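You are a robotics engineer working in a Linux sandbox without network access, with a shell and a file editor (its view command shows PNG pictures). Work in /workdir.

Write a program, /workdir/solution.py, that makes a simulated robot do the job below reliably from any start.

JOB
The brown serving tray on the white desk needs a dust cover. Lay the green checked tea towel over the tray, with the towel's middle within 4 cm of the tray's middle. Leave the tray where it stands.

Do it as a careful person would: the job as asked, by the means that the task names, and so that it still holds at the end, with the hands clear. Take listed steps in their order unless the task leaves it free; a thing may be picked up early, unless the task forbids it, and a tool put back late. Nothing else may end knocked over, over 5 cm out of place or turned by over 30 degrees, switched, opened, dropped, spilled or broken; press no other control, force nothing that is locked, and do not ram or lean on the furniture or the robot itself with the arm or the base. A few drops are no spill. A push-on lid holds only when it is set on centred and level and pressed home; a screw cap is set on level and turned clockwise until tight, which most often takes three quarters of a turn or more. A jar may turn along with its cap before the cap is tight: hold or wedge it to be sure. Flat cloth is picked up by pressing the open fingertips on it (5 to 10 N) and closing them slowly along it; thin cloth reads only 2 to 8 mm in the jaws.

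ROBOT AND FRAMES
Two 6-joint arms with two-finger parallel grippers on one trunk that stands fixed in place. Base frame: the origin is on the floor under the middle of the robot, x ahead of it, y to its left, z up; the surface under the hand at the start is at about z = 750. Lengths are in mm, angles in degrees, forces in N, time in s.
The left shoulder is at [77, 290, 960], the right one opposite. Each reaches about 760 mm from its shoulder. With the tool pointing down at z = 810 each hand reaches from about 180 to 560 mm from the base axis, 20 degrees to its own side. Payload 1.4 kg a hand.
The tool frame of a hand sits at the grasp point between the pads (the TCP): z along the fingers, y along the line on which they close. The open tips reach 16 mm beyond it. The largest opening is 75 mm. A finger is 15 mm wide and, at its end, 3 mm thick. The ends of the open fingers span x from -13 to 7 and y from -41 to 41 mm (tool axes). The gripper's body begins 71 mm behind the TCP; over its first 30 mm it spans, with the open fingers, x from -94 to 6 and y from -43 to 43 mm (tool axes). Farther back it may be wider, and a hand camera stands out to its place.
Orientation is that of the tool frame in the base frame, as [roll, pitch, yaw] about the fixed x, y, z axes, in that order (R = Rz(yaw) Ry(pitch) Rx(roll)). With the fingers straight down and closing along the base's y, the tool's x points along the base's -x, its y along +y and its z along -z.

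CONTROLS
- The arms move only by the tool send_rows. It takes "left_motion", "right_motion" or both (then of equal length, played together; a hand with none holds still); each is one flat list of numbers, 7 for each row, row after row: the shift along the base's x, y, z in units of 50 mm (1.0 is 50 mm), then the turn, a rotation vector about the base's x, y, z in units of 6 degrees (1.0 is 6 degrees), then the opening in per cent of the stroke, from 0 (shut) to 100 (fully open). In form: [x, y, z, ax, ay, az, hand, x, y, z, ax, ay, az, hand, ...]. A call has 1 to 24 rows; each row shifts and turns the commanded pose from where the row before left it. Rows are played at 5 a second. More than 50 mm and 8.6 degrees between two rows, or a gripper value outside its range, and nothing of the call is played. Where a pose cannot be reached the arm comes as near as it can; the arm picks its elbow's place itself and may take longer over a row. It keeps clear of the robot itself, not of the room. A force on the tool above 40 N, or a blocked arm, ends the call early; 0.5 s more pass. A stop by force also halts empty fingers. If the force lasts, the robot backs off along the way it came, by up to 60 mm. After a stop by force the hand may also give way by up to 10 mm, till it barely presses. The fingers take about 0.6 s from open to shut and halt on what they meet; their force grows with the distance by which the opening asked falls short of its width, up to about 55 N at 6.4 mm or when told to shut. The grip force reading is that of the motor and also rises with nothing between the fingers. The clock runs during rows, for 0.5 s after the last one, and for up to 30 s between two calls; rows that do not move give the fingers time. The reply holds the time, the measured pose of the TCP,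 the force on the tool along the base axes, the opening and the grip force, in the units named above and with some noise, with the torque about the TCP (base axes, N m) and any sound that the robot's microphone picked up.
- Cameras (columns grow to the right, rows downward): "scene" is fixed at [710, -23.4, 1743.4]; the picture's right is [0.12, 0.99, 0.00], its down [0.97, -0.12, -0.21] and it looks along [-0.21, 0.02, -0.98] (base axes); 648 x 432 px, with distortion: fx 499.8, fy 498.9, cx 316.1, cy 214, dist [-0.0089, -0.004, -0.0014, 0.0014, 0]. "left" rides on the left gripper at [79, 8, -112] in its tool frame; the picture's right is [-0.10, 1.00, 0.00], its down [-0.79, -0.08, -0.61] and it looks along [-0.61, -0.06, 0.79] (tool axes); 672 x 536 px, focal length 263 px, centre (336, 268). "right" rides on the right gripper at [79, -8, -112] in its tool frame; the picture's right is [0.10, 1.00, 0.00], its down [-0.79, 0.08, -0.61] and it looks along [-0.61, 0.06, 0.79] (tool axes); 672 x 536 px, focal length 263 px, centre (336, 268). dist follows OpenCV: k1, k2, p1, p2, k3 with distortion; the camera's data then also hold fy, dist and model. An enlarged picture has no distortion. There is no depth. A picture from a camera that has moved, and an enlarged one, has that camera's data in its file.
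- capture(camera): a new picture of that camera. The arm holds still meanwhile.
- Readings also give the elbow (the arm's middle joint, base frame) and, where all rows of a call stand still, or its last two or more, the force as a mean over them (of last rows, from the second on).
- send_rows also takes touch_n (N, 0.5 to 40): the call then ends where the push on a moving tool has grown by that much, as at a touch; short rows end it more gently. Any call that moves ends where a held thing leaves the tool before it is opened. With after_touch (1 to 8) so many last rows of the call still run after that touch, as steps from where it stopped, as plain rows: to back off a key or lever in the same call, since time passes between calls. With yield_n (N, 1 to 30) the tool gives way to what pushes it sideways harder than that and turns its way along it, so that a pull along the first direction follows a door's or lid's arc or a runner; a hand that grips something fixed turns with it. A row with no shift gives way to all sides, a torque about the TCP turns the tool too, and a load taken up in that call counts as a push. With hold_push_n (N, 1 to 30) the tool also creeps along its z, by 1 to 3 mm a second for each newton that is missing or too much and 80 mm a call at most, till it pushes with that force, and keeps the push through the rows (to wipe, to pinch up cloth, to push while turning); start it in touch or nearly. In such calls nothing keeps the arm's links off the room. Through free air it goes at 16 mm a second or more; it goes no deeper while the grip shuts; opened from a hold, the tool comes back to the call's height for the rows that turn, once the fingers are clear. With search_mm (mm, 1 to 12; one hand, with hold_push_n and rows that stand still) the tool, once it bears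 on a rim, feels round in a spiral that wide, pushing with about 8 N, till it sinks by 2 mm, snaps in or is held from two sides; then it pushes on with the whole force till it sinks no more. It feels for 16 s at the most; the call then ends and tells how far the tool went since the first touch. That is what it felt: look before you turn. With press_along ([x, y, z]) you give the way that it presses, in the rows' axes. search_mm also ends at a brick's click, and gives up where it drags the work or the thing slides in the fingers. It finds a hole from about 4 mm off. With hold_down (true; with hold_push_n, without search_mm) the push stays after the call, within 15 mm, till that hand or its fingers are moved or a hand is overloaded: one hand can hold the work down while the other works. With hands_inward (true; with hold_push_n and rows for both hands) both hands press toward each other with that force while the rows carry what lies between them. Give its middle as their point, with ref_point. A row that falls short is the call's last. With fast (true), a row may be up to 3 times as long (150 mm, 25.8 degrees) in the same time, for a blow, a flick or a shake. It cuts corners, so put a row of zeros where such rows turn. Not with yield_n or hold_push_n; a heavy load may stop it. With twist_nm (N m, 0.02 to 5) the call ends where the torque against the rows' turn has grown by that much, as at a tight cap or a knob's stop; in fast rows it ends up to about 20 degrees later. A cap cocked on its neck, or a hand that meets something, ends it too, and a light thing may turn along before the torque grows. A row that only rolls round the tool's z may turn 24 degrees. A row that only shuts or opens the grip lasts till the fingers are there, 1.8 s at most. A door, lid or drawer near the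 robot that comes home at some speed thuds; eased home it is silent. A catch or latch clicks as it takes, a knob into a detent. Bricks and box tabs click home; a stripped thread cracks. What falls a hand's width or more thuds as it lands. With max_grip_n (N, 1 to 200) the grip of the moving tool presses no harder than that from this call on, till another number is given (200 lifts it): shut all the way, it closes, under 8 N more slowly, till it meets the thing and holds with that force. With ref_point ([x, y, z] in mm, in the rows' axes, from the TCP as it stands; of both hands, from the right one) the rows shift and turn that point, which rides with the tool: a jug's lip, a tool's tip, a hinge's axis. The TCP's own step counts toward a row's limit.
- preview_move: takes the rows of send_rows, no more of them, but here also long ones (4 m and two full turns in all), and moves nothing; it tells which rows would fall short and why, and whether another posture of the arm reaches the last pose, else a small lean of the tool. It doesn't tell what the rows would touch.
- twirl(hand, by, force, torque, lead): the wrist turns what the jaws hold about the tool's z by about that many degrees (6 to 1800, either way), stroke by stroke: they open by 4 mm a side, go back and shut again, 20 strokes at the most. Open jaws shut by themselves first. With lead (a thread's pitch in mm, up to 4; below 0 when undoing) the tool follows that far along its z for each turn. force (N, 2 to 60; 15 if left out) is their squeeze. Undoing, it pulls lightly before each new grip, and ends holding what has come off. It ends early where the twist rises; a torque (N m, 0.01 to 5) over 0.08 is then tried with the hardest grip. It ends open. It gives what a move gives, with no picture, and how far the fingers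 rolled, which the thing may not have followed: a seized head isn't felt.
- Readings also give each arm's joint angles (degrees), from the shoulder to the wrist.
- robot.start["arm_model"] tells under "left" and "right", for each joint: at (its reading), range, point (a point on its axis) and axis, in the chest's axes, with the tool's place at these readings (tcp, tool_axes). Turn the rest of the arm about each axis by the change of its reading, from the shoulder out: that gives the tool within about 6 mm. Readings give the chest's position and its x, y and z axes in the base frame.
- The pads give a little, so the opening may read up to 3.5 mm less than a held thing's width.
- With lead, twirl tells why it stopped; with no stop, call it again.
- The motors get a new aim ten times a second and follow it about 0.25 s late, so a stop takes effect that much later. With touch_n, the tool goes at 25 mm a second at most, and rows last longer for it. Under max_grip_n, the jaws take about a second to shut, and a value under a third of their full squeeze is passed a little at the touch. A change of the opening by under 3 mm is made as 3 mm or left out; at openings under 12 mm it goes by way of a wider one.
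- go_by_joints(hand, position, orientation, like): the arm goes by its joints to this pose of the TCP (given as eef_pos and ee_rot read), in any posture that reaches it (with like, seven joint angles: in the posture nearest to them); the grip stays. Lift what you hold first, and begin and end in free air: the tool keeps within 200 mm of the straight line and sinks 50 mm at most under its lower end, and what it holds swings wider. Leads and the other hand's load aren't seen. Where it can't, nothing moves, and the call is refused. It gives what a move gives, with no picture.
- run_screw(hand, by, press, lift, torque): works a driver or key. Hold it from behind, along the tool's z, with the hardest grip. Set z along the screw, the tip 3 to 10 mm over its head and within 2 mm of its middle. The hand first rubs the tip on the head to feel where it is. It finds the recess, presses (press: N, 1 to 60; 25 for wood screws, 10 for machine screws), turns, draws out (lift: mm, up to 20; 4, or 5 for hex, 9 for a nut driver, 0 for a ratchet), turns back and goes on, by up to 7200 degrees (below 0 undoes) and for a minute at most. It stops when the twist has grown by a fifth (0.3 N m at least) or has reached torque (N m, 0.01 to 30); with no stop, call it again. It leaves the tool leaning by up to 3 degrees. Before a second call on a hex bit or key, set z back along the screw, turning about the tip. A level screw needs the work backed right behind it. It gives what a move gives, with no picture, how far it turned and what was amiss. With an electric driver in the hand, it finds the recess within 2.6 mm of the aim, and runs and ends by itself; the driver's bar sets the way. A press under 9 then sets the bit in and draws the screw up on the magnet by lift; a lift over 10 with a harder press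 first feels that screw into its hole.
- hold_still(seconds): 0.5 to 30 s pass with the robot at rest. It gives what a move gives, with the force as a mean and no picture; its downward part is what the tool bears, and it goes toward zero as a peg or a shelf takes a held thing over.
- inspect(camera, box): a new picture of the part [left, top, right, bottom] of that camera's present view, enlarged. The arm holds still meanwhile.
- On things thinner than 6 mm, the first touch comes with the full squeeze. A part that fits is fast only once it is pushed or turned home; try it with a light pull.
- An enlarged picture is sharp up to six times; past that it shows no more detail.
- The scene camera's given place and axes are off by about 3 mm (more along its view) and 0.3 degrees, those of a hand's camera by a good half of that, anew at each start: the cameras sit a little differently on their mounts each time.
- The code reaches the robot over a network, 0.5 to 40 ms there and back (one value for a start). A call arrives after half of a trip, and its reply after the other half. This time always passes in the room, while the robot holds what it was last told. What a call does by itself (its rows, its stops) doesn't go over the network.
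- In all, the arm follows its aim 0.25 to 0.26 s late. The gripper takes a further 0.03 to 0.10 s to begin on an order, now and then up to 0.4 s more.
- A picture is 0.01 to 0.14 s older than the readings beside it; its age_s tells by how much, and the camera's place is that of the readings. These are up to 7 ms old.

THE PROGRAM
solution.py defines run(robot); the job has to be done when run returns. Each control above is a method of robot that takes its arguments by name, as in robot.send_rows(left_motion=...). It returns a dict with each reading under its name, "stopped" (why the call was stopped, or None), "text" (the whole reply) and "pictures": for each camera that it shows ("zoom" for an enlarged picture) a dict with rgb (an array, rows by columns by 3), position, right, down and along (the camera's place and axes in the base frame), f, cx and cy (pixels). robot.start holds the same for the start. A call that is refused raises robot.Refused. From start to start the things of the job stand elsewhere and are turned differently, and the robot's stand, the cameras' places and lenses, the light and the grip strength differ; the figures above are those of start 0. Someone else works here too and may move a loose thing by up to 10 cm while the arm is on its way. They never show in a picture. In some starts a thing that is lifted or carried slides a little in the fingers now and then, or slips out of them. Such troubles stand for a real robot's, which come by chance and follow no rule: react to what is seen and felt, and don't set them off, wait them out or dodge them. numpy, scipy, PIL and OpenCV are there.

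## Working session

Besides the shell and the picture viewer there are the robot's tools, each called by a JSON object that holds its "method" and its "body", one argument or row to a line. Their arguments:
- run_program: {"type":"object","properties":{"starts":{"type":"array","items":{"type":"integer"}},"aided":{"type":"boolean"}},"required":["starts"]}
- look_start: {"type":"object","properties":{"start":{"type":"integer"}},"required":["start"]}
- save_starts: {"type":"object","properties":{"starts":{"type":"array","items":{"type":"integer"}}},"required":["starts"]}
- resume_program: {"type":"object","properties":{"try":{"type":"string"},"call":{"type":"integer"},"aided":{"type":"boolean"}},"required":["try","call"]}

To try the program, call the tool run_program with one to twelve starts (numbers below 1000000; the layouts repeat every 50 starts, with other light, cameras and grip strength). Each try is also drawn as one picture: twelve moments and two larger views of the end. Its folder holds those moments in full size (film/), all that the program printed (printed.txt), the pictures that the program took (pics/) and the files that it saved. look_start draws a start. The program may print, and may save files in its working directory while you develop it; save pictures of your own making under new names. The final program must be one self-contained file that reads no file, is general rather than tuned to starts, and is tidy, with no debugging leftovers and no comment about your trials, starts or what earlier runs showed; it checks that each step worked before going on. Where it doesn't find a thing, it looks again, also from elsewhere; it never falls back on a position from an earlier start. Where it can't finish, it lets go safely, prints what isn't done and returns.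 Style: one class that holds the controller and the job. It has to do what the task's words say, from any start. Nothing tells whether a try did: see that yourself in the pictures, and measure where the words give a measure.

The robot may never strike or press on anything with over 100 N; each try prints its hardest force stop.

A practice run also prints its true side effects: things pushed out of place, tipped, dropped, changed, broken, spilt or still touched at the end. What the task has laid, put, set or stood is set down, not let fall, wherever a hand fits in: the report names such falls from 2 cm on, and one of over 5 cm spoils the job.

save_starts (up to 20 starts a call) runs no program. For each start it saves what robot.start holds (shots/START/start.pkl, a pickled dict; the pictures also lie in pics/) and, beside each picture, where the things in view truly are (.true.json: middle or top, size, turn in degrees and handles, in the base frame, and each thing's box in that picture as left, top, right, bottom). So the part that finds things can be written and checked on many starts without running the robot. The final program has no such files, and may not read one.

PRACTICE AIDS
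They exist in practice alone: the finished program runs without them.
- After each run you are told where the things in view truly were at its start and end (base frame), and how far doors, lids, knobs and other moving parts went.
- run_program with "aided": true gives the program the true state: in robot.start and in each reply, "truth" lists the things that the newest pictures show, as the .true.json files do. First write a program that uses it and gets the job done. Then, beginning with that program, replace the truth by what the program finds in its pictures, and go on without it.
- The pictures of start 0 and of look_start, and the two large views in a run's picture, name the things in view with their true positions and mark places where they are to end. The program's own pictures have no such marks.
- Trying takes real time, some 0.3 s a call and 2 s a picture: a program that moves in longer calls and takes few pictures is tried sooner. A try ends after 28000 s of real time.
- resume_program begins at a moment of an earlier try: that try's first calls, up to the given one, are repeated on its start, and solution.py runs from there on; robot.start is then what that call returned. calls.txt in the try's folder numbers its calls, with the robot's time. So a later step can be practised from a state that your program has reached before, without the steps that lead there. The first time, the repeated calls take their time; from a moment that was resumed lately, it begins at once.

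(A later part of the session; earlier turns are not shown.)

{"method": "run_program", "body": {
  "starts": [1007,2046,3010,4024,5039,6016,7001,8049,9032,10020,11042,12035]
}}

```text
start 1007: the program ran to its end; ended at 49 s after 29 calls; force stops 0; side effects: towel is still touched; picture: runs/027_start1007/film.png
truly, at the start (base frame, mm): tea towel middle [600.0, 171.0, 751.0], its own corners [[387.0, 307.0, 752.0], [400.0, 12.0, 751.0], [816.0, 35.0, 754.0], [798.0, 331.0, 752.0]], 99% lying open; tray top [766.0, -185.0, 754.0], turned -81.0 degrees
truly, at the end (base frame, mm): tea towel middle [266.0, -27.0, 579.0], its own corners [[285.0, -90.0, 560.0], [251.0, -61.0, 814.0], [318.0, -75.0, 435.0], [321.0, -14.0, 346.0]], 11% lying open; tray top [766.0, -185.0, 754.0], turned -81.0 degrees

start 2046: the program ran to its end; ended at 122 s after 70 calls; force stops 0; side effects: none; picture: runs/027_start2046/film.png
truly, at the start (base frame, mm): tea towel middle [500.0, 271.0, 751.0], its own corners [[287.0, 407.0, 752.0], [300.0, 112.0, 751.0], [716.0, 135.0, 754.0], [698.0, 432.0, 752.0]], 99% lying open; tray top [570.0, -227.0, 754.0], turned 173.0 degrees; serving tray middle [570.0, -227.0, 761.0], turned 173.0 degrees; sponge middle [400.0, -481.0, 766.0]
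truly, at the end (base frame, mm): tea towel middle [570.0, -236.0, 761.0], its own corners [[603.0, -385.0, 751.0], [782.0, -278.0, 751.0], [591.0, -5.0, 755.0], [338.0, -156.0, 752.0]], 82% lying open; tray top [570.0, -227.0, 754.0], turned 173.0 degrees; sponge middle [400.0, -481.0, 766.0]
The towel's middle is 11 mm from the tray's and 97% of the tray is covered.

start 3010: the program ran to its end; ended at 106 s after 63 calls; force stops 0; side effects: none; picture: runs/027_start3010/film.png
truly, at the start (base frame, mm): tea towel middle [500.0, 171.0, 751.0], its own corners [[287.0, 307.0, 752.0], [300.0, 12.0, 751.0], [716.0, 35.0, 754.0], [698.0, 332.0, 752.0]], 99% lying open; tray top [497.0, -380.0, 754.0], turned -167.0 degrees; serving tray middle [497.0, -380.0, 761.0], turned -167.0 degrees
truly, at the end (base frame, mm): tea towel middle [495.0, -379.0, 762.0], its own corners [[346.0, -543.0, 756.0], [578.0, -592.0, 751.0], [673.0, -214.0, 751.0], [380.0, -166.0, 752.0]], 83% lying open; tray top [497.0, -380.0, 754.0], turned -167.0 degrees; sponge middle [402.0, -588.0, 766.0]; serving tray middle [497.0, -380.0, 761.0], turned -167.0 degrees
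The towel's middle is 5 mm from the tray's and 96% of the tray is covered.

start 4024: the program ran to its end; ended at 120 s after 65 calls; force stops 0; side effects: none; picture: runs/027_start4024/film.png
truly, at the start (base frame, mm): tea towel middle [550.0, 221.0, 751.0], its own corners [[337.0, 357.0, 752.0], [350.0, 62.0, 751.0], [766.0, 85.0, 754.0], [748.0, 382.0, 752.0]], 99% lying open; tray top [617.0, -470.0, 754.0], turned -92.0 degrees; serving tray middle [617.0, -470.0, 761.0], turned -92.0 degrees
truly, at the end (base frame, mm): tea towel middle [633.0, -480.0, 762.0], its own corners [[532.0, -595.0, 756.0], [773.0, -666.0, 767.0], [764.0, -273.0, 757.0], [474.0, -294.0, 752.0]], 83% lying open; tray top [617.0, -470.0, 754.0], turned -92.0 degrees; sponge middle [450.0, -636.0, 766.0]
The towel's middle is 19 mm from the tray's and 100% of the tray is covered.

start 5039: the program ran to its end; ended at 70 s after 42 calls; force stops 0; side effects: none; picture: runs/027_start5039/film.png
truly, at the start (base frame, mm): tea towel middle [500.0, 271.0, 751.0], its own corners [[287.0, 407.0, 752.0], [300.0, 112.0, 751.0], [716.0, 135.0, 754.0], [698.0, 432.0, 752.0]], 99% lying open; tray top [498.0, -202.0, 754.0], turned -3.0 degrees; serving tray middle [498.0, -202.0, 761.0], turned -3.0 degrees
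truly, at the end (base frame, mm): tea towel middle [503.0, -200.0, 763.0], its own corners [[292.0, -140.0, 753.0], [342.0, -362.0, 751.0], [732.0, -291.0, 755.0], [652.0, -8.0, 751.0]], 84% lying open; tray top [498.0, -202.0, 754.0], turned -3.0 degrees; sponge middle [540.0, -450.0, 766.0]; serving tray middle [498.0, -202.0, 761.0], turned -3.0 degrees
The towel's middle is 15 mm from the tray's and 100% of the tray is covered.

start 6016: the program ran to its end; ended at 70 s after 42 calls; force stops 0; side effects: none; picture: runs/027_start6016/film.png
truly, at the start (base frame, mm): tea towel middle [500.0, 171.0, 751.0], its own corners [[287.0, 307.0, 752.0], [300.0, 12.0, 751.0], [716.0, 35.0, 754.0], [698.0, 332.0, 752.0]], 99% lying open; tray top [375.0, -230.0, 754.0], turned 169.0 degrees; serving tray middle [375.0, -230.0, 761.0], turned 169.0 degrees; sponge middle [400.0, -436.0, 766.0]
truly, at the end (base frame, mm): tea towel middle [389.0, -226.0, 762.0], its own corners [[196.0, -138.0, 742.0], [204.0, -368.0, 749.0], [602.0, -353.0, 755.0], [519.0, -75.0, 752.0]], 84% lying open; tray top [375.0, -230.0, 754.0], turned 169.0 degrees; sponge middle [400.0, -436.0, 766.0]; serving tray middle [375.0, -230.0, 761.0], turned 169.0 degrees
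The towel's middle is 10 mm from the tray's and 100% of the tray is covered.

start 7001: the program ran to its end; ended at 93 s after 56 calls; force stops 0; side effects: none; picture: runs/027_start7001/film.png
truly, at the start (base frame, mm): tea towel middle [550.0, 221.0, 751.0], its own corners [[337.0, 357.0, 752.0], [350.0, 62.0, 751.0], [766.0, 85.0, 754.0], [748.0, 382.0, 752.0]], 99% lying open; tray top [434.0, -147.0, 754.0], turned -41.0 degrees; serving tray middle [434.0, -147.0, 761.0], turned -41.0 degrees; sponge middle [346.0, -500.0, 766.0]
truly, at the end (base frame, mm): tea towel middle [429.0, -155.0, 763.0], its own corners [[479.0, -392.0, 756.0], [660.0, -171.0, 751.0], [431.0, 59.0, 751.0], [257.0, -99.0, 682.0]], 74% lying open; tray top [434.0, -147.0, 754.0], turned -41.0 degrees; sponge middle [346.0, -500.0, 766.0]; serving tray middle [434.0, -147.0, 761.0], turned -41.0 degrees
The towel's middle is 12 mm from the tray's and 95% of the tray is covered.

start 8049: the program ran to its end; ended at 85 s after 47 calls; force stops 0; side effects: none; picture: runs/027_start8049/film.png
truly, at the start (base frame, mm): tea towel middle [500.0, 221.0, 751.0], its own corners [[287.0, 357.0, 752.0], [300.0, 62.0, 751.0], [716.0, 85.0, 754.0], [698.0, 382.0, 752.0]], 99% lying open; tray top [374.0, -196.0, 754.0], turned 40.0 degrees; serving tray middle [374.0, -196.0, 761.0], turned 40.0 degrees; sponge middle [298.0, -500.0, 766.0]
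truly, at the end (base frame, mm): tea towel middle [382.0, -206.0, 761.0], its own corners [[182.0, -93.0, 726.0], [191.0, -341.0, 760.0], [583.0, -345.0, 754.0], [569.0, -49.0, 752.0]], 86% lying open; tray top [374.0, -196.0, 754.0], turned 40.0 degrees; sponge middle [298.0, -500.0, 766.0]; serving tray middle [374.0, -196.0, 761.0], turned 40.0 degrees
The towel's middle is 12 mm from the tray's and 98% of the tray is covered.

start 9032: the program ran to its end; ended at 58 s after 37 calls; force stops 0; side effects: towel is still touched; picture: runs/027_start9032/film.png
truly, at the start (base frame, mm): tea towel middle [600.0, 171.0, 751.0], its own corners [[387.0, 307.0, 752.0], [400.0, 12.0, 751.0], [816.0, 35.0, 754.0], [798.0, 332.0, 752.0]], 99% lying open; tray top [527.0, -449.0, 754.0], turned -169.0 degrees; serving tray middle [527.0, -449.0, 761.0], turned -169.0 degrees
truly, at the end (base frame, mm): tea towel middle [276.0, -34.0, 589.0], its own corners [[296.0, -4.0, 560.0], [252.0, -81.0, 811.0], [211.0, -76.0, 450.0], [301.0, 8.0, 356.0]], 12% lying open; tray top [527.0, -449.0, 754.0], turned -169.0 degrees

start 10020: the program ran to its end; ended at 108 s after 55 calls; force stops 0; side effects: none; picture: runs/027_start10020/film.png
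truly, at the start (base frame, mm): tea towel middle [500.0, 221.0, 751.0], its own corners [[287.0, 357.0, 752.0], [300.0, 62.0, 751.0], [716.0, 85.0, 754.0], [698.0, 382.0, 752.0]], 99% lying open; tray top [445.0, -400.0, 754.0], turned 175.0 degrees; serving tray middle [445.0, -400.0, 761.0], turned 175.0 degrees; sponge middle [400.0, -619.0, 766.0]
truly, at the end (base frame, mm): tea towel middle [433.0, -406.0, 760.0], its own corners [[372.0, -604.0, 751.0], [593.0, -581.0, 762.0], [566.0, -213.0, 752.0], [333.0, -226.0, 751.0]], 83% lying open; tray top [445.0, -400.0, 754.0], turned 175.0 degrees; serving tray middle [445.0, -400.0, 761.0], turned 175.0 degrees; sponge middle [403.0, -618.0, 766.0]
The towel's middle is 1 mm from the tray's and 95% of the tray is covered.

start 11042: the program ran to its end; ended at 99 s after 56 calls; force stops 0; side effects: none; picture: runs/027_start11042/film.png
truly, at the start (base frame, mm): tea towel middle [550.0, 171.0, 751.0], its own corners [[337.0, 307.0, 752.0], [350.0, 12.0, 751.0], [766.0, 35.0, 754.0], [748.0, 332.0, 752.0]], 99% lying open; tray top [477.0, -237.0, 754.0], turned 20.0 degrees; serving tray middle [477.0, -237.0, 761.0], turned 20.0 degrees
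truly, at the end (base frame, mm): tea towel middle [467.0, -234.0, 763.0], its own corners [[277.0, -144.0, 762.0], [328.0, -392.0, 751.0], [675.0, -346.0, 755.0], [620.0, -58.0, 751.0]], 76% lying open; tray top [477.0, -237.0, 754.0], turned 20.0 degrees; sponge middle [450.0, -592.0, 766.0]; serving tray middle [477.0, -237.0, 761.0], turned 20.0 degrees
The towel's middle is 6 mm from the tray's and 100% of the tray is covered.

start 12035: the program ran to its end; ended at 97 s after 52 calls; force stops 0; side effects: none; picture: runs/027_start12035/film.png
truly, at the start (base frame, mm): tea towel middle [550.0, 171.0, 751.0], its own corners [[337.0, 307.0, 752.0], [350.0, 12.0, 751.0], [766.0, 35.0, 754.0], [748.0, 332.0, 752.0]], 99% lying open; tray top [435.0, -228.0, 754.0], turned -133.0 degrees; serving tray middle [435.0, -228.0, 761.0], turned -133.0 degrees; sponge middle [415.0, -550.0, 766.0]
truly, at the end (base frame, mm): tea towel middle [428.0, -228.0, 759.0], its own corners [[255.0, -267.0, 672.0], [393.0, -465.0, 760.0], [665.0, -177.0, 752.0], [518.0, -60.0, 752.0]], 80% lying open; tray top [435.0, -228.0, 754.0], turned -133.0 degrees; sponge middle [415.0, -550.0, 766.0]; serving tray middle [435.0, -228.0, 761.0], turned -133.0 degrees
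The towel's middle is 13 mm from the tray's and 100% of the tray is covered.
```

```bash
cd /workdir && wc -l dev/job.py && cat dev/job.py | sed -n 1,420p
```

```text
777 dev/job.py
"""Lay a tea towel over a serving tray.

Both hands pinch up two neighbouring corners of the towel, let it hang flat between
them and lower it along a slope, so that it unrolls over the tray.
Lengths are in mm and angles in degrees, in the base frame.
"""
import math
from collections import namedtuple

import cv2
import numpy as np
from numpy.linalg import norm
from scipy.spatial.transform import Rotation

HANDS = ("left", "right")
SIDE = {"left": 1, "right": -1}
OTHER = {"left": "right", "right": "left"}
BASE = {"left": np.array([60.0, 300.0]), "right": np.array([60.0, -300.0])}  # first joints' axes
SHOULDER_Z, UPPER_ARM, FOREARM = 960.0, 264.0, 252.0
PINCH_REACH, ARM_GAP = 585.0, 175.0

DESK_Z, RIM_Z, RELEASE_Z = 750.0, 772.0, 810.0
TOWEL_SIZE = (418.0, 296.0)
TRAY_SIZE, TRAY_ROUNDING = (300.0, 210.0), 45.0

STROKE, FINGERTIP, HAND_CAMERA = 75.0, (4.0, 0.0, 16.0), (79.0, 0.0, -112.0)
PINCH_OPENING = 70  # per cent of the stroke
MARGIN = 8.0        # between an open fingertip and the edge of the cloth
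HELD_WIDTH = 0.9    # jaws that read less than this are empty

CELL = 2.5          # the desk is mapped in square cells of this size
GRID = np.stack(np.meshgrid(np.arange(100, 1000, CELL), np.arange(-800, 700, CELL), indexing="ij"), -1)
DESK = (abs(GRID - (525, -25)) < (225, 475)).all(-1)  # cells that lie on the desk wherever it stands
UNSEEN, BARE, PALE, GREEN, BROWN, VIVID = range(6)

Fit = namedtuple("Fit", "place angle match seen")
Corner = namedtuple("Corner", "place inward")  # inward: heading of its bisector
# landing, middle: where the towel's middle is to lie before and after it is towed
Plan = namedtuple("Plan", "score way width length heading start end landing middle")
Result = namedtuple("Result", "middle cover spread")


class Trouble(Exception):
    """A step did not work."""


def ray(angle):
    return np.array([math.cos(math.radians(angle)), math.sin(math.radians(angle))])


def heading(vector):
    return math.degrees(math.atan2(vector[1], vector[0]))


def wrap(angle, period=360):
    return (angle + period / 2) % period - period / 2


def change(before, after):
    """The shift and the rotation vector that lead from one pose to another."""
    return after[0] - before[0], (after[1] * before[1].inv()).as_rotvec(degrees=True)


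def lean(attitude):
    """The angle between the fingers and straight down."""
    return math.degrees(math.acos(np.clip(-attitude.as_matrix()[2, 2], -1, 1)))


def bearing(hand, point):
    return heading(point[:2] - BASE[hand])


def radius(hand, points):
    return norm(np.asarray(points)[..., :2] - BASE[hand], axis=-1)


def carry_reach(z):
    """How far from its first joint a level hand reaches at a height."""
    return np.interp(z, [810, 960, 1070, 1180], [745, 760, 742, 695])


def hang_height(length):
    """The height of the hands at which the towel hangs clear of all on the desk."""
    return DESK_Z + length + 8


def segment_distance(points, a, b):
    share = np.clip(np.sum((points - a) * (b - a), -1) / np.sum((b - a) ** 2, -1), 0, 1)
    return norm(a + share[..., None] * (b - a) - points, axis=-1)


def arm_gap(left, right):
    """How near, seen from above, each hand comes to the other arm."""
    return np.minimum(segment_distance(left, BASE["right"], right), segment_distance(right, BASE["left"], left))


def box_distance(u, v, size, rounding=0.0):
    """Signed distance from a rectangle with rounded corners, in its own axes."""
    du, dv = abs(u) - size[0] / 2 + rounding, abs(v) - size[1] / 2 + rounding
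    return np.hypot(np.maximum(du, 0), np.maximum(dv, 0)) + np.minimum(np.maximum(du, dv), 0) - rounding


def morph(mask, operation, size):
    cells = int(size / CELL) | 1
    disc = cv2.getStructuringElement(cv2.MORPH_ELLIPSE, (cells, cells))
    return cv2.morphologyEx(mask.astype(np.uint8), operation, disc) > 0


class TowelOverTray:
    def __init__(self, robot):
        self.robot = robot
        self.state = dict(robot.start)
        self.opening = {hand: 100 for hand in HANDS}
        self.holding = {}  # hand: how far in from the corner it holds the edge
        self.twists = {}   # hand: its yaw against the heading of the towel it carries
        self.views = []
        self.bare = DESK
        self.tray = None
        self.wall = None
        self.clutter = np.zeros((0, 2))

    # ------------------------------------------------------------ arm geometry

    @staticmethod
    def strain(hand, point, attitude):
        """Above zero where the pose overtaxes the arm or takes the hand's camera too near the trunk."""
        x_axis, _, z_axis = attitude.as_matrix().T
        wrist = point - 44 * x_axis - 166.3 * z_axis
        pitch = math.atan2(z_axis[:2] @ ray(bearing(hand, wrist)), z_axis[2]) % (2 * math.pi)
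        out = radius(hand, wrist) - 20 - 74 * math.sin(pitch)
        up = wrist[2] - SHOULDER_Z - 74 * math.cos(pitch)
        stretch = math.hypot(out, up)
        elbow = math.acos(np.clip((stretch ** 2 - UPPER_ARM ** 2 - FOREARM ** 2) / (2 * UPPER_ARM * FOREARM), -1, 1))
        shoulder = math.atan2(out, up) - math.atan2(FOREARM * math.sin(elbow), UPPER_ARM + FOREARM * math.cos(elbow))
        bend = math.degrees(pitch - shoulder - elbow) - 13.75
        camera = point + attitude.apply(HAND_CAMERA)
        return max(stretch - 503, 215 - stretch, abs(bend) - 83, min(195 - camera[0], 895 - camera[2]))

    def pose(self, hand, place, z, tilt, roll=0.0, skew=0.0, most=90):
        """A pose whose fingers lean outward by the reachable tilt nearest to the one asked.

        roll turns the tool about its fingers; skew turns it about the vertical.
        """
        point = np.array([*place, z], float)
        tried = []
        for angle in sorted(range(-20, int(most) + 1, 2), key=lambda t: abs(t - tilt)):
            attitude = Rotation.from_euler("ZYZ", [bearing(hand, point) + skew, 180 - angle, -roll], degrees=True)
            tried.append((self.strain(hand, point, attitude), attitude))
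            if tried[-1][0] <= 0:
                break
        return point, min(tried, key=lambda t: t[0])[1]

    def where(self, hand):
        return (np.array(self.state[hand + "_eef_pos"], float),
                Rotation.from_euler("xyz", self.state[hand + "_ee_rot"], degrees=True))

    def fingertips(self, hand):
        point, attitude = self.where(hand)
        return point + attitude.apply(FINGERTIP)

    # ------------------------------------------------------------------ motion

    def send(self, rows, **options):
        motions = {hand + "_motion": np.ravel(r).astype(float).tolist() for hand, r in rows.items()}
        reply = self.robot.send_rows(**motions, **options)
        self.state.update(reply)
        return reply

    def waypoints(self, stages, step):
        """The poses of the hands, row by row, on straight ways through the stages."""
        path = [{hand: self.where(hand) for hand in stages[0]}]
        for stage in stages:
            start = path[-1]
            changes = {hand: change(start[hand], stage[hand]) for hand in stage}
            count = max(1, *(math.ceil(max(norm(s) / step, norm(t) / 7)) for s, t in changes.values()))
            path += [{hand: (start[hand][0] + share * s, Rotation.from_rotvec(share * t, degrees=True) * start[hand][1])
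                      for hand, (s, t) in changes.items()} for share in np.arange(1, count + 1) / count]
        return path

    def miss(self, poses):
        return max(norm(self.where(hand)[0] - point) for hand, (point, _) in poses.items())

    def move(self, *stages, step=40):
        """Take the hands through stages of {hand: pose}; returns the waypoints that they did not get to."""
        path = self.waypoints(stages, step)
        while len(path) > 1:
            part, held = path[:25], self.all_held()
            rows = {hand: [] for hand in path[0]}
            for before, after in zip(part, part[1:]):
                for hand in rows:
                    shift, turn = change(before[hand], after[hand])
                    rows[hand].append([*(shift / 50), *(turn / 6), self.opening[hand]])
            reply = self.send(rows)
            if reply["stopped"] or "out of reach" in reply["text"] or held != self.all_held():
                reached = np.argmin([self.miss(poses) for poses in part])
                return path[min(reached + 2, len(path) - 1):]
            path = path[len(part) - 1:]
        return []

    def go(self, *stages, step=40):
        """Move, going on after a row that fell short, and make sure that the hands have arrived."""
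        goal = stages[-1]
        for _ in range(4):
            stages = self.move(*stages, step=step)
            if not self.all_held():
                raise Trouble("the towel slipped out of the fingers")
            if self.miss(goal) < (15 if stages else 35):
                return
            stages = stages or [goal]
        if self.miss(goal) > 35:
            raise Trouble("an arm did not get where it was sent")

    def all_held(self):
        return all(self.state[hand + "_width"] > HELD_WIDTH for hand in self.holding)

    def park(self, *hands):
        self.move({hand: self.pose(hand, (230, SIDE[hand] * 430), 1000, 10) for hand in hands})

    # ------------------------------------------------------------------ seeing

    @staticmethod
    def project(picture, points):
        """Pixels of points in a picture; those behind the camera land outside it."""
        offset = points - np.asarray(picture["position"])
        depth = offset @ np.asarray(picture["along"])
        x, y = (offset @ np.asarray(picture[axis]) / np.maximum(depth, 1) for axis in ("right", "down"))
        outside = (depth <= 1) | (np.hypot(x, y) > 2)
        if picture.get("dist") is not None:
            k1, k2, p1, p2, k3 = picture["dist"]
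            r = x * x + y * y
            gain = 1 + k1 * r + k2 * r ** 2 + k3 * r ** 3
            x, y = x * gain + 2 * p1 * x * y + p2 * (r + 2 * x * x), y * gain + p1 * (r + 2 * y * y) + 2 * p2 * x * y
        pixels = np.stack([picture["cx"] + picture["f"] * x, picture["cy"] + picture.get("fy", picture["f"]) * y], -1)
        pixels[outside] = -100
        return pixels.astype(np.float32)

    def from_above(self, picture, image, z, outside=0.0):
        """An image redrawn on the desk's grid, true for things at height z."""
        pixels = self.project(picture, np.dstack([GRID, np.full(GRID.shape[:2], z)]))
        return cv2.remap(image, pixels, None, cv2.INTER_NEAREST, borderValue=(outside,) * 4)

    def arm_mask(self, picture):
        """The pixels of the scene picture that the arms may hide."""
        mask = np.zeros(picture["rgb"].shape[:2], np.uint8)
        for hand in HANDS:
            point, attitude = self.where(hand)
            wrist = point + attitude.apply([-44, 0, -166])
            joints = np.array([[*BASE[hand], SHOULDER_Z], self.state[hand + "_elbow"], wrist + [0, 0, 50]])
            for a, b in zip(joints, joints[1:]):
                for centre in np.linspace(a, b, 12):
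                    size = 50 * picture["f"] / norm(centre - picture["position"])
                    pixel = self.project(picture, centre[None])[0]
                    cv2.circle(mask, (int(pixel[0]), int(pixel[1])), int(size), 1, -1)
        return mask > 0

    def classify(self, picture, camera):
        """Label each pixel by its colour relative to the white desk."""
        level = np.log(cv2.GaussianBlur(picture["rgb"].astype(np.float32), (0, 0), 0.8) + 2)
        colour = np.dstack([level[..., 1] - level[..., 0], level[..., 1] - level[..., 2], level.mean(-1)])
        sample = self.from_above(picture, colour, DESK_Z, np.nan)[DESK if camera == "scene" else self.bare]
        sample = sample[np.isfinite(sample[:, 0])]
        labels = np.full(colour.shape[:2], UNSEEN, np.uint8)
        if len(sample) < 300:
            return labels
        sample = sample[sample[:, 2] >= max(np.median(sample[:, 2]), np.percentile(sample[:, 2], 95) - 0.4)]
        white = np.median(sample[abs(sample[:, 1] - np.percentile(sample[:, 1], 25)) < 0.04], axis=0)
        greener, yellower, lighter = np.moveaxis(colour - white, -1, 0)
        labels[lighter > -0.9] = BARE
        labels[(yellower > 0.07) & (lighter > (-0.75 if camera == "scene" else -1.15))] = PALE
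        labels[(greener > 0.06) & (yellower > 0.11) & (lighter > -1.5)] = GREEN
        labels[(greener > 0.3) | (yellower > 0.45)] = VIVID
        labels[(greener < -0.08) & (yellower > 0.05) & (lighter > -2)] = BROWN
        if camera == "scene":
            labels[self.arm_mask(picture)] = UNSEEN
        return labels

    def look(self, camera="scene"):
        """A scene picture replaces the earlier views; a hand's picture adds to them."""
        picture = self.robot.capture(camera=camera)["pictures"][camera]
        view = (picture, self.classify(picture, camera))
        self.views = [view] if camera == "scene" else self.views + [view]
        if camera == "scene":
            self.bare = DESK & ~morph(self.desk_map(DESK_Z) > BARE, cv2.MORPH_DILATE, 30)

    def look_with(self, hand, place):
        """Look at a place from close by, with the camera of a free hand."""
        reach = np.clip(radius(hand, place) - 170, 230, 400)
        spot = BASE[hand] + reach * ray(np.clip(bearing(hand, place) + 15 * SIDE[hand], -45, 45))
        self.move({hand: self.pose(hand, spot, 960, 0)})
        self.look(hand)
        self.park(hand)

    def desk_map(self, z):
        cells = np.full(GRID.shape[:2], UNSEEN, np.uint8)
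        for picture, labels in self.views:
            cells = np.where(cells == UNSEEN, self.from_above(picture, labels, z), cells)
        return cells

    def sponge_map(self, z):
        return morph(self.desk_map(z) == VIVID, cv2.MORPH_OPEN, 30)

    def towel_map(self, z=DESK_Z + 2):
        """1 on the towel, -1 off it and 0 where it isn't known."""
        cells = self.desk_map(z)
        green = (cells == GREEN) | (cells == VIVID)
        sponge = morph(self.sponge_map(z), cv2.MORPH_DILATE, 25)
        stripes = morph(green & ~sponge, cv2.MORPH_OPEN, 5)
        cloth = (green | (cells == PALE)) & morph(stripes, cv2.MORPH_DILATE, 70) & ~sponge
        cloth = morph(morph(cloth, cv2.MORPH_CLOSE, 15), cv2.MORPH_OPEN, 12)
        count, parts, stats, _ = cv2.connectedComponentsWithStats(cloth.astype(np.uint8))
        cloth &= stats[parts, cv2.CC_STAT_AREA] * CELL ** 2 > 2000
        return np.where(cloth, 1, np.where(cells == UNSEEN, 0, -1)).astype(np.float32)

    def tray_map(self):
        """1 on the tray, -1 off it and 0 where it isn't known or lies under the towel."""
        cells = self.desk_map(RIM_Z - 2)
        hidden = (cells == UNSEEN) | (self.towel_map(RIM_Z - 2) > 0)
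        return np.where(cells == BROWN, 1, np.where(hidden, 0, -1)).astype(np.float32)

    @staticmethod
    def fit(evidence, shape, size, angles, near=None, within=0.0):
        """The place and angle at which a shape agrees best with a map.

        shape(u, v) is 1 inside, -1 just outside and 0 elsewhere; size bounds its radius.
        """
        half = int(size / CELL)
        x, y = np.mgrid[-half:half + 1, -half:half + 1] * CELL
        allowed = np.ones(evidence.shape, bool) if near is None else norm(GRID - near, axis=-1) <= within
        rows, columns = np.nonzero(allowed)
        if not len(rows):
            return Fit(near, 0.0, 0.0, 0.0)
        top, bottom, left, right = rows.min(), rows.max() + 1, columns.min(), columns.max() + 1
        window = np.pad(evidence, half)[top:bottom + 2 * half, left:right + 2 * half]
        best = None
        for angle in angles:
            c, s = ray(angle)
            template = shape(x * c + y * s, y * c - x * s).astype(np.float32)
            score = cv2.matchTemplate(window, template, cv2.TM_CCORR)
            score[~allowed[top:bottom, left:right]] = -np.inf
            i, j = np.unravel_index(score.argmax(), score.shape)
            if best is None or score[i, j] > best[0]:
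                best = (score[i, j], i, j, angle, template)
        score, i, j, angle, template = best
        seen = np.sum(abs(template * window[i:i + 2 * half + 1, j:j + 2 * half + 1]))
        return Fit(GRID[top + i, left + j], float(angle), score / max(seen, 1), seen / abs(template).sum())

    def fit_box(self, evidence, size, rounding=0.0):
        def shape(u, v):
            distance = box_distance(u, v, size, rounding)
            return np.clip(-distance / CELL, -1, 1) * (distance < 20)

        bound = norm(size) / 2 + 25
        rough = self.fit(evidence, shape, bound, range(-90, 90, 6))
        return self.fit(evidence, shape, bound, rough.angle + np.arange(-5, 5.5), rough.place, 25)

    def fit_corner(self, guess, within=45, z=DESK_Z + 2, seen=0.9):
        """The towel's corner near a guess, or None where none shows."""
        def shape(u, v):
            return np.clip((u - abs(v)) / CELL, -1, 1) * (np.hypot(u - 25, v) < 55)

        found = self.fit(self.towel_map(z), shape, 80, guess.inward + np.arange(-40, 41, 4), guess.place, within)
        return Corner(found.place, found.angle) if found.match > 0.75 and found.seen > seen else None

    def find_wall(self):
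        """The x of the dark gap between desk and wall, or None where it is out of view."""
        picture = self.views[0][0]
        level = self.from_above(picture, np.log(picture["rgb"].astype(np.float32).mean(-1) + 2), DESK_Z, np.nan)
        level[morph((self.towel_map() > 0) | (self.desk_map(DESK_Z) == BROWN), cv2.MORPH_DILATE, 20)] = np.nan
        dips = np.minimum(level[:-16], level[16:]) - level[8:-8]
        for x, dip in zip(GRID[8:-8, 0, 0], dips):
            dip = dip[np.isfinite(dip)]
            if x > self.tray.place[0] and len(dip) > 50 and np.median(dip) > 0.25:
                return x
        return None

    def find(self, name, fit, hand, place):
        """Find a thing in the scene picture; failing that, look again and from both hands."""
        for retry in (None, "scene", hand, OTHER[hand]):
            if retry == "scene":
                self.look()
            elif retry:
                self.look_with(retry, np.array(place) if retry == hand else np.array([550.0, 0.0]))
            found = fit()
            if found:
                return found
        raise Trouble(f"the {name} was not found")

    def fit_tray(self):
        found = self.fit_box(self.tray_map(), TRAY_SIZE, TRAY_ROUNDING)
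        return found if found.match > 0.85 and found.seen > 0.5 else None

    def fit_towel(self):
        found = self.fit_box(self.towel_map(), TOWEL_SIZE)
        return found if found.match > 0.3 and found.seen > 0.5 else None

    def locate_corner(self, guess, hand, within=45):
        """Look for a corner anew, since the cloth may have shifted; hand is a free one."""
        self.look()
        corner = self.fit_corner(guess, within) or self.fit_corner(guess, 130)
        if corner is None:
            self.look_with(hand, guess.place)
            corner = self.fit_corner(guess, 130)
        if corner is None:
            raise Trouble("a corner of the towel was not found")
        return corner

    # ---------------------------------------------------------------- planning

    @staticmethod
    def grip_spot(hand, corner, margin=MARGIN):
        """Where to pinch a corner so that both fingers are just on the cloth, and the tool's skew."""
        skew = np.clip(wrap(corner.inward - bearing(hand, corner.place), 180), -36, 36)
        closing = ray(bearing(hand, corner.place) + skew + 90) * STROKE * PINCH_OPENING / 200
        edges = ray(corner.inward - 45), ray(corner.inward + 45)
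        return corner.place + sum(edge * (margin + abs(edge @ closing)) for edge in edges), skew

    def span(self, width):
        """How far apart the hands are when the edge between them is all but taut."""
        return width - 18 - sum(self.holding.get(hand, 45) for hand in HANDS)
```

```bash
cd /workdir && cat dev/job.py | sed -n 420,900p
```

```text
    def within_reach(self, hand, places, z):
        reach = radius(hand, places)
        return (reach > 170) & (reach < carry_reach(z)) & (places[..., 0] > 200) & (places[..., 0] < self.wall - 45)

    def free_run(self, ends, angle, way, width, length):
        """How long a run leads up to each end, and whether the towel would then touch the clutter."""
        ahead, aside = way * ray(angle), ray(angle + 90)
        runs = np.arange(0, length + 41, 5)
        track = ends[:, None] - runs[:, None] * ahead
        hands = {hand: track + SIDE[hand] * self.span(width) / 2 * aside for hand in HANDS}
        free = arm_gap(hands["left"], hands["right"]) > ARM_GAP
        for hand, places in hands.items():
            free &= self.within_reach(hand, places, np.where(runs < 100, RELEASE_Z, hang_height(length)))
        run = 5.0 * (np.cumprod(free, axis=1).sum(1) - 1)
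        # Cloth that is dragged takes light things along, so the run is cut short where it would meet one.
        offset = ends[:, None] - self.clutter
        in_lane = (abs(offset @ aside) < width / 2 + 10) & (offset @ ahead > -45)
        room = np.where(in_lane, offset @ ahead - 20, np.inf).min(1, initial=np.inf)
        return np.minimum(run, np.maximum(room, length - 55)), room < length - 55

    def tows(self, middles, ends, angle, way, width, length):
        """The shifts by which the right hand alone should draw the laid towel on, where the left cannot follow."""
        diagonal = ray(angle - heading((way * length, width)))
        hand = ends - self.span(width) / 2 * ray(angle + 90)
        free = self.within_reach("right", hand[:, None] + np.arange(0, 151, 5)[:, None] * diagonal, RELEASE_Z)
        tow = np.minimum((self.tray.place - middles) @ diagonal, 5 * (np.cumprod(free, axis=1).sum(1) - 1))
        return np.outer(np.where(tow > 20, tow, 0), diagonal)

    def plan_lay(self, way, width, length, drift=(0.0, -6.0)):
        """The best heading and place for laying the towel, held by an edge of this width.

        With way 1 the hands move outward as they sink, with way -1 toward the robot.
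        drift is how far ahead and to the left of the aim the towel lands.
        """
        u, v = np.mgrid[-140:141:20, -100:101:20].reshape(2, -1)
        inside = box_distance(u, v, TRAY_SIZE, TRAY_ROUNDING) < 0
        spots = np.outer(u[inside], ray(self.tray.angle)) + np.outer(v[inside], ray(self.tray.angle + 90))
        shifts = np.mgrid[-150:51:5, -40:151:10].reshape(2, -1).T
        best = None
        for angle in range(-50, 56, 5):
            axes = np.array([ray(angle), ray(angle + 90)])
            landings = self.tray.place + shifts @ axes
            ends = landings + (np.array([way * (length / 2 - 50), 0]) - drift) @ axes
            run, touches = self.free_run(ends, angle, way, width, length)
            tows = self.tows(landings, ends, angle, way, width, length)
            tow = norm(tows, axis=1)
            along, across = (shifts + tows @ axes.T).T
            short = np.maximum(length - 50 - run, 0)
            near = along - length / 2 + 12 + short * (way > 0)
            far = along + length / 2 - 12 - short * (way < 0)
            depth, breadth = axes @ spots.T
            margins = depth - near[:, None], far[:, None] - depth, width / 2 - 15 - abs(breadth - across[:, None])
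            cover = np.prod([0.5 + 0.5 * np.tanh(m / 14) for m in margins], axis=0).mean(1)
            error = np.hypot(along, across)
            score = (cover - 0.002 * error - 0.008 * np.maximum(error - 20, 0) - 0.001 * short
                     - 0.0002 * (length - run) - 0.0004 * abs(angle - 10) - 0.03 * (touches + (tow > 0) + tow / 50))
            score[run < 100] = -np.inf
            k = score.argmax()
            if best is None or score[k] > best.score:
                best = Plan(score[k], way, width, length, angle, ends[k] - way * run[k] * axes[0], ends[k],
                            landings[k], landings[k] + tows[k])
        return best

    def choose_hold(self, towel):
        """The two corners to take, by hand, and the plan that goes with them."""
        half = np.array(TOWEL_SIZE) / 2
        corners = []
        for k, (u, v) in enumerate([(1, 1), (-1, 1), (-1, -1), (1, -1)]):
            place = towel.place + u * half[0] * ray(towel.angle) + v * half[1] * ray(towel.angle + 90)
            guess = Corner(place, towel.angle + 225 + 90 * k)
            corners.append(self.fit_corner(guess) or guess)
        options = []
        for k in range(4):
            width, length = TOWEL_SIZE if k % 2 == 0 else TOWEL_SIZE[::-1]
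            for way, pair in ((-1, (corners[k], corners[(k + 1) % 4])), (1, (corners[(k + 1) % 4], corners[k]))):
                hold = dict(zip(HANDS, pair))
                spots = {hand: self.grip_spot(hand, hold[hand])[0] for hand in HANDS}
                beyond = {hand: max(radius(hand, spots[hand]) - PINCH_REACH, 0) for hand in HANDS}
                crossed = all(bearing(hand, spots["left"]) < bearing(hand, spots["right"]) for hand in HANDS)
                if beyond["right"] > 0 or beyond["left"] > 260 or crossed or arm_gap(spots["left"], spots["right"]) < 50:
                    continue
                if min(self.tray_distance(spot) for spot in spots.values()) < 35:
                    continue
                plan = self.plan_lay(way, width, length)
                options.append((plan.score - 0.0002 * beyond["left"], hold, plan))
        if not options or max(option[0] for option in options) == -np.inf:
            raise Trouble("no two corners of the towel are within reach")
        return max(options, key=lambda option: option[0])[1:]

    def tray_distance(self, points):
        offset = points - self.tray.place
        return box_distance(offset @ ray(self.tray.angle), offset @ ray(self.tray.angle + 90), TRAY_SIZE, TRAY_ROUNDING)

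    # ---------------------------------------------------------------- handling

    def touch(self, hand, spot, skew, cant):
        """Rest the open fingertips on a spot; cant lowers the left one of them."""
        attitude = self.pose(hand, spot, DESK_Z + 14, 20, skew=skew, most=36)[1]
        hover = self.pose(hand, spot, DESK_Z + 75, lean(attitude), skew=skew)
        attitude = Rotation.from_rotvec([*(-cant * ray(bearing(hand, spot) + skew)), 0], degrees=True) * attitude
        point = np.array([*spot, DESK_Z]) - attitude.apply(FINGERTIP)
        self.opening[hand] = PINCH_OPENING
        if norm(self.where(hand)[0] - point) > 70:
            self.go({hand: hover})
        self.go({hand: (point + [0, 0, 14], attitude)}, step=15)
        # Leaning fingers would slide outward as they are pressed down.
        back = min(lean(attitude), 20) * 0.3 * ray(bearing(hand, spot))
        self.move({hand: (point - [*back, 4], attitude)}, step=8)

    def aim(self, hand, corner, margin, cant):
        """Set the fingertips on a corner, guided by the hand's camera; returns the corner as seen from there."""
        spot, skew = self.grip_spot(hand, corner, margin)
        for tolerance in (6, 9, 14):
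            self.touch(hand, spot, skew, cant)
            corner = self.corner_at_fingers(hand, corner)
            if corner is None:
                break
            miss = self.grip_spot(hand, corner, margin)[0] - self.fingertips(hand)[:2]
            if norm(miss) < tolerance:
                return corner
            spot = spot + miss
            if radius(hand, spot) > PINCH_REACH + 60:
                break
            self.rise(hand)
        return None

    def corner_at_fingers(self, hand, guess):
        self.views = []
        self.look(hand)
        return self.fit_corner(guess, 45, self.fingertips(hand)[2] + 1, 0.5)

    def rise(self, hand):
        """Take the push off and lift the fingertips a little."""
        point, attitude = self.where(hand)
        self.move({hand: (point + [0, 0, 55], attitude)}, step=15)

    def pinch(self, hand):
        """Press the open fingers on the cloth and close them along it; true if they hold it."""
        way = np.array([*(-0.4 * ray(bearing(hand, self.where(hand)[0]))), -1])
        openings = [PINCH_OPENING] * 3 + list(np.linspace(PINCH_OPENING - 5, 20, 9))
        self.send({hand: [[0] * 6 + [opening] for opening in openings]},
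                  hold_push_n=7, press_along=(way / norm(way)).tolist())
        self.opening[hand] = 0
        self.send({hand: [0] * 7})
        if self.state[hand + "_finger_force"] < 25:
            self.send({hand: [0] * 6 + [20]})
            self.send({hand: [0] * 7})
        return self.state[hand + "_width"] > HELD_WIDTH

    def take(self, hand, corner):
        """Pinch a corner up, with more margin and a more level hand at each new attempt."""
        cant = 0.0
        for attempt in range(5):
            seen = self.aim(hand, corner, MARGIN + 3 * attempt, cant)
            if not seen and attempt > 1 and norm(self.fingertips(hand)[:2] - corner.place) < 80:
                seen = corner
            if seen:
                offset = seen.place - self.fingertips(hand)[:2]
                if self.pinch(hand):
                    self.rise(hand)
                    if self.state[hand + "_width"] > HELD_WIDTH:
                        self.holding[hand] = (STROKE * PINCH_OPENING / 200 - offset @ ray(seen.inward)) / math.sqrt(2)
                        return
                elif after := self.corner_at_fingers(hand, seen):
                    # One finger alone drags the cloth toward the other, which is too high.
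                    dragged = (after.place - self.fingertips(hand)[:2] - offset) @ ray(bearing(hand, seen.place) + 90)
                    cant += np.clip(dragged / 4, -4, 4)
            self.rise(hand)
            self.let_go(hand)
            corner = self.locate_corner(corner, hand)
        raise Trouble("a corner of the towel could not be pinched up")

    def draw_near(self, hand, far, near):
        """Drag the towel by the edge opposite a far corner, until the hand can reach that corner.

        The other hand takes the near corner, at the far one's side, and keeps it.
        """
        along = (far.place - near.place) / norm(far.place - near.place)
        across = ray(2 * near.inward - heading(along))
        width = min(TOWEL_SIZE) if norm(far.place - near.place) > np.mean(TOWEL_SIZE) else max(TOWEL_SIZE)
        third = Corner(near.place + width * across, heading(along - across))
        self.take(hand, self.fit_corner(third) or third)
        self.take(OTHER[hand], self.locate_corner(near, OTHER[hand]))
        spot = self.grip_spot(hand, far)[0]
        pull = min(range(0, 260, 5), key=lambda p: abs(radius(hand, spot - p * along) - PINCH_REACH + 45))
        places = {h: self.where(h)[0][:2] for h in HANDS}
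        drag = np.clip((min(place[0] for place in places.values()) - 230) / max(along[0], 0.1), 0, pull)
        # Where the desk ends, raising the edge draws the rest of the cloth on.
        heights = 42, min(42 + 1.7 * (pull - drag), 200), 42
        self.go(*({h: self.pose(h, places[h] - drag * along, DESK_Z + height, 0 if h == hand else 20) for h in HANDS}
                  for height in heights), step=14)
        self.let_go(hand)
        return Corner(far.place - pull * along, far.inward)

    def make_room(self, hand, other_spot, span):
        """Carry the first corner to where the other hand has room and the edge has slack."""
        point, _ = self.where(hand)
        places = point[:2] + np.mgrid[-150:151:10, -250:251:10].reshape(2, -1).T
        pair = (places, other_spot) if hand == "left" else (other_spot, places)
        score = np.minimum(arm_gap(*pair), 200) - 0.2 * norm(places - point[:2], axis=1)
        score -= 3 * np.maximum(norm(places - other_spot, axis=1) - span + 15, 0)
        score -= 3 * np.maximum(radius(hand, places) - PINCH_REACH, 0)
        place = places[score.argmax()]
        z = min(DESK_Z + 40 + 0.4 * norm(place - point[:2]), 840)
        self.go({hand: self.pose(hand, place, z, min(lean(self.where(hand)[1]), 30))}, step=20)

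    def carrying(self, hand, place, z, angle):
        """The pose of a hand that carries the towel at a heading; its roll follows the cloth as far as it may."""
        roll = np.clip(angle + self.twists[hand] - bearing(hand, place), -80, 80)
        return self.pose(hand, place, z, np.interp(z, [RELEASE_Z, 1050], [15, 40]), roll,
                         most=np.interp(z, [RELEASE_Z, 900], [78, 95]))

    def pair(self, middle, z, angle, span):
        """Both hands' poses along an edge of the towel."""
        return {hand: self.carrying(hand, middle + SIDE[hand] * span / 2 * ray(angle + 90), z, angle) for hand in HANDS}

    def edge(self):
        """The middle, heading and length of the line between the hands."""
        left, right = (self.where(hand)[0][:2] for hand in HANDS)
        return (left + right) / 2, wrap(heading(left - right) - 90), norm(left - right)

    def hang(self, plan):
        """Raise the held edge till the towel hangs free and flat in front of the robot."""
        middle, angle, span = self.edge()
        for hand in HANDS:
            point, attitude = self.where(hand)
            yaw = heading(attitude.as_matrix()[:, 1]) - 90
            self.twists[hand] = bearing(hand, point) + wrap(yaw - bearing(hand, point)) - angle
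        low = max(self.where(hand)[0][2] for hand in HANDS)
        goal = np.array([440, np.clip(middle[1], -100, 100) / 2])
        self.go(*(self.pair(middle + share * (goal - middle), np.interp(share, [0, 0.75], [low, hang_height(plan.length)]),
                            (1 - share) * angle, span + share * (self.span(plan.width) - span))
                  for share in np.linspace(0, 1, 9)[1:]), step=25)

    def carry(self, plan):
        """Carry the hanging towel to the head of the run and let it come to rest."""
        middle, angle, _ = self.edge()
        stages = [self.pair(middle + share * (plan.start - middle), hang_height(plan.length),
                            angle + share * (plan.heading - angle), self.span(plan.width))
                  for share in np.linspace(0, 1, 6)[1:]]
        self.go(*stages, step=25)
        self.go(stages[-1])
        self.state.update(self.robot.hold_still(seconds=1.5))

    def arc(self, plan):
        """The stages that set the hem down, swing the held edge over it and drag out the slack."""
        first, last = DESK_Z + plan.length - 50, RELEASE_Z + 30
        swing = plan.end - plan.start - 60 * plan.way * ray(plan.heading)
        track = [(plan.start, hang_height(plan.length))]
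        track += [(plan.start + s * swing, last + c * (first - last)) for c, s in map(ray, np.linspace(0, 90, 16))]
        track += [(plan.end, RELEASE_Z)]
        return [self.pair(place, z, plan.heading, self.span(plan.width)) for place, z in track]

    def tow(self, plan, shift):
        """Draw the laid towel on along its diagonal, with the right hand alone."""
        place = self.where("right")[0][:2]
        self.let_go("left")
        for share, z in ((0.2, RELEASE_Z + 25), (1, RELEASE_Z + 25), (1, RELEASE_Z)):
            self.go({"right": self.carrying("right", place + share * shift, z, plan.heading)}, step=10)

    def let_go(self, *hands):
        """Open the fingers, draw them back out of the cloth and clear the view."""
        self.holding = {hand: grip for hand, grip in self.holding.items() if hand not in hands}
        self.send({hand: [[0] * 6 + [opening] for opening in (20, 35, 45, 45)] for hand in hands})
        self.opening.update({hand: 45 for hand in hands})
        back, up = {}, {}
        for hand in hands:
            point, attitude = self.where(hand)
            back[hand] = (point - 45 * attitude.as_matrix()[:, 2] + [0, 0, 30], attitude)
            reach = np.clip(radius(hand, point) - 150, 250, 450)
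            up[hand] = self.pose(hand, BASE[hand] + reach * ray(bearing(hand, point) + 8 * SIDE[hand]), 980, 20)
        self.move(back, step=15)
        self.move(up)
        self.park(*hands)

    # --------------------------------------------------------------------- job

    def measure(self, plan):
        """The towel's middle, the share of the tray that it covers and the share of it that lies open."""
        self.look()
        evidence, size = self.towel_map(RIM_Z - 8), np.array(TOWEL_SIZE) - 25
        box = self.fit_box(evidence, size)
        offset = GRID - box.place
        inside = box_distance(offset @ ray(box.angle), offset @ ray(box.angle + 90), size) < 0
        cloth = (evidence > 0) | (inside & (evidence == 0))
        if not cloth.any():
            raise Trouble("the towel does not show")
        spread = cloth.sum() * CELL ** 2 / np.prod(TOWEL_SIZE)
        # The cloth that doesn't show is gathered at the edge that was held.
        middle = GRID[cloth].mean(0) + np.clip(75 * (0.92 - spread), 0, 20) * plan.way * ray(plan.heading)
        return Result(middle, cloth[self.tray_distance(GRID) < 0].mean(), spread)

    def tray_moved(self):
        """Look for the tray again and tell whether it stands elsewhere now."""
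        self.look()
        found = self.fit_tray()
        if found is None or (norm(found.place - self.tray.place) < 12 and abs(wrap(found.angle - self.tray.angle, 180)) < 8):
            return False
        self.tray = found
        return True

    def survey(self):
        self.park(*HANDS)
        self.look()
        self.tray = self.find("tray", self.fit_tray, "right", (550, -250))
        self.wall = self.find_wall() or max(GRID[(self.towel_map() > 0) | (self.tray_distance(GRID) < 0), 0]) + 30
        self.look("right")
        self.clutter = GRID[::4, ::4][self.sponge_map(RIM_Z)[::4, ::4]]
        self.views.pop()

    def pick_up(self):
        towel = self.find("towel", self.fit_towel, "left", (550, 250))
        hold, plan = self.choose_hold(towel)
        second, first = sorted(HANDS, key=lambda hand: -radius(hand, hold[hand].place))
        if radius(second, self.grip_spot(second, hold[second])[0]) > PINCH_REACH:
            hold[second] = self.draw_near(second, hold[second], hold[first])
        else:
            self.take(first, hold[first])
        self.make_room(first, self.grip_spot(second, hold[second])[0], self.span(plan.width))
        self.take(second, self.locate_corner(hold[second], second))
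        return plan

    def put_down(self, plan):
        """Lay the hanging towel on the tray; while it lands badly, lift it again and aim off."""
        drift = np.array([0.0, -6.0])
        self.tray_moved()
        for tolerance, least_spread in ((16, 0.7), (22, 0.62), (math.inf, 0)):
            for _ in range(2):
                plan = self.plan_lay(plan.way, plan.width, plan.length, drift)
                self.carry(plan)
                if not self.tray_moved():
                    break
            stages = self.arc(plan)
            self.go(*stages, step=18)
            self.go(stages[-1])
            middle, _, spread = self.measure(plan)
            tow = self.tows(middle[None], plan.end[None], plan.heading, plan.way, plan.width, plan.length)[0]
            error = norm(middle + tow - self.tray.place)
            if error < norm(plan.middle - self.tray.place) / 2 + tolerance and spread > least_spread:
                break
            drift += [(middle - plan.landing) @ ray(plan.heading + turn) for turn in (0, 90)]
            self.go(*reversed(stages), step=25)
        if tow.any():
            self.tow(plan, tow)
        self.let_go(*self.holding)
        return plan

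    def run(self):
        self.survey()
        plan = self.pick_up()
        self.hang(plan)
        middle, cover, _ = self.measure(self.put_down(plan))
        print(f"The towel's middle is {norm(middle - self.tray.place):.0f} mm from the tray's and {cover:.0%} of the tray is covered.")


def run(robot):
    TowelOverTray(robot).run()
```

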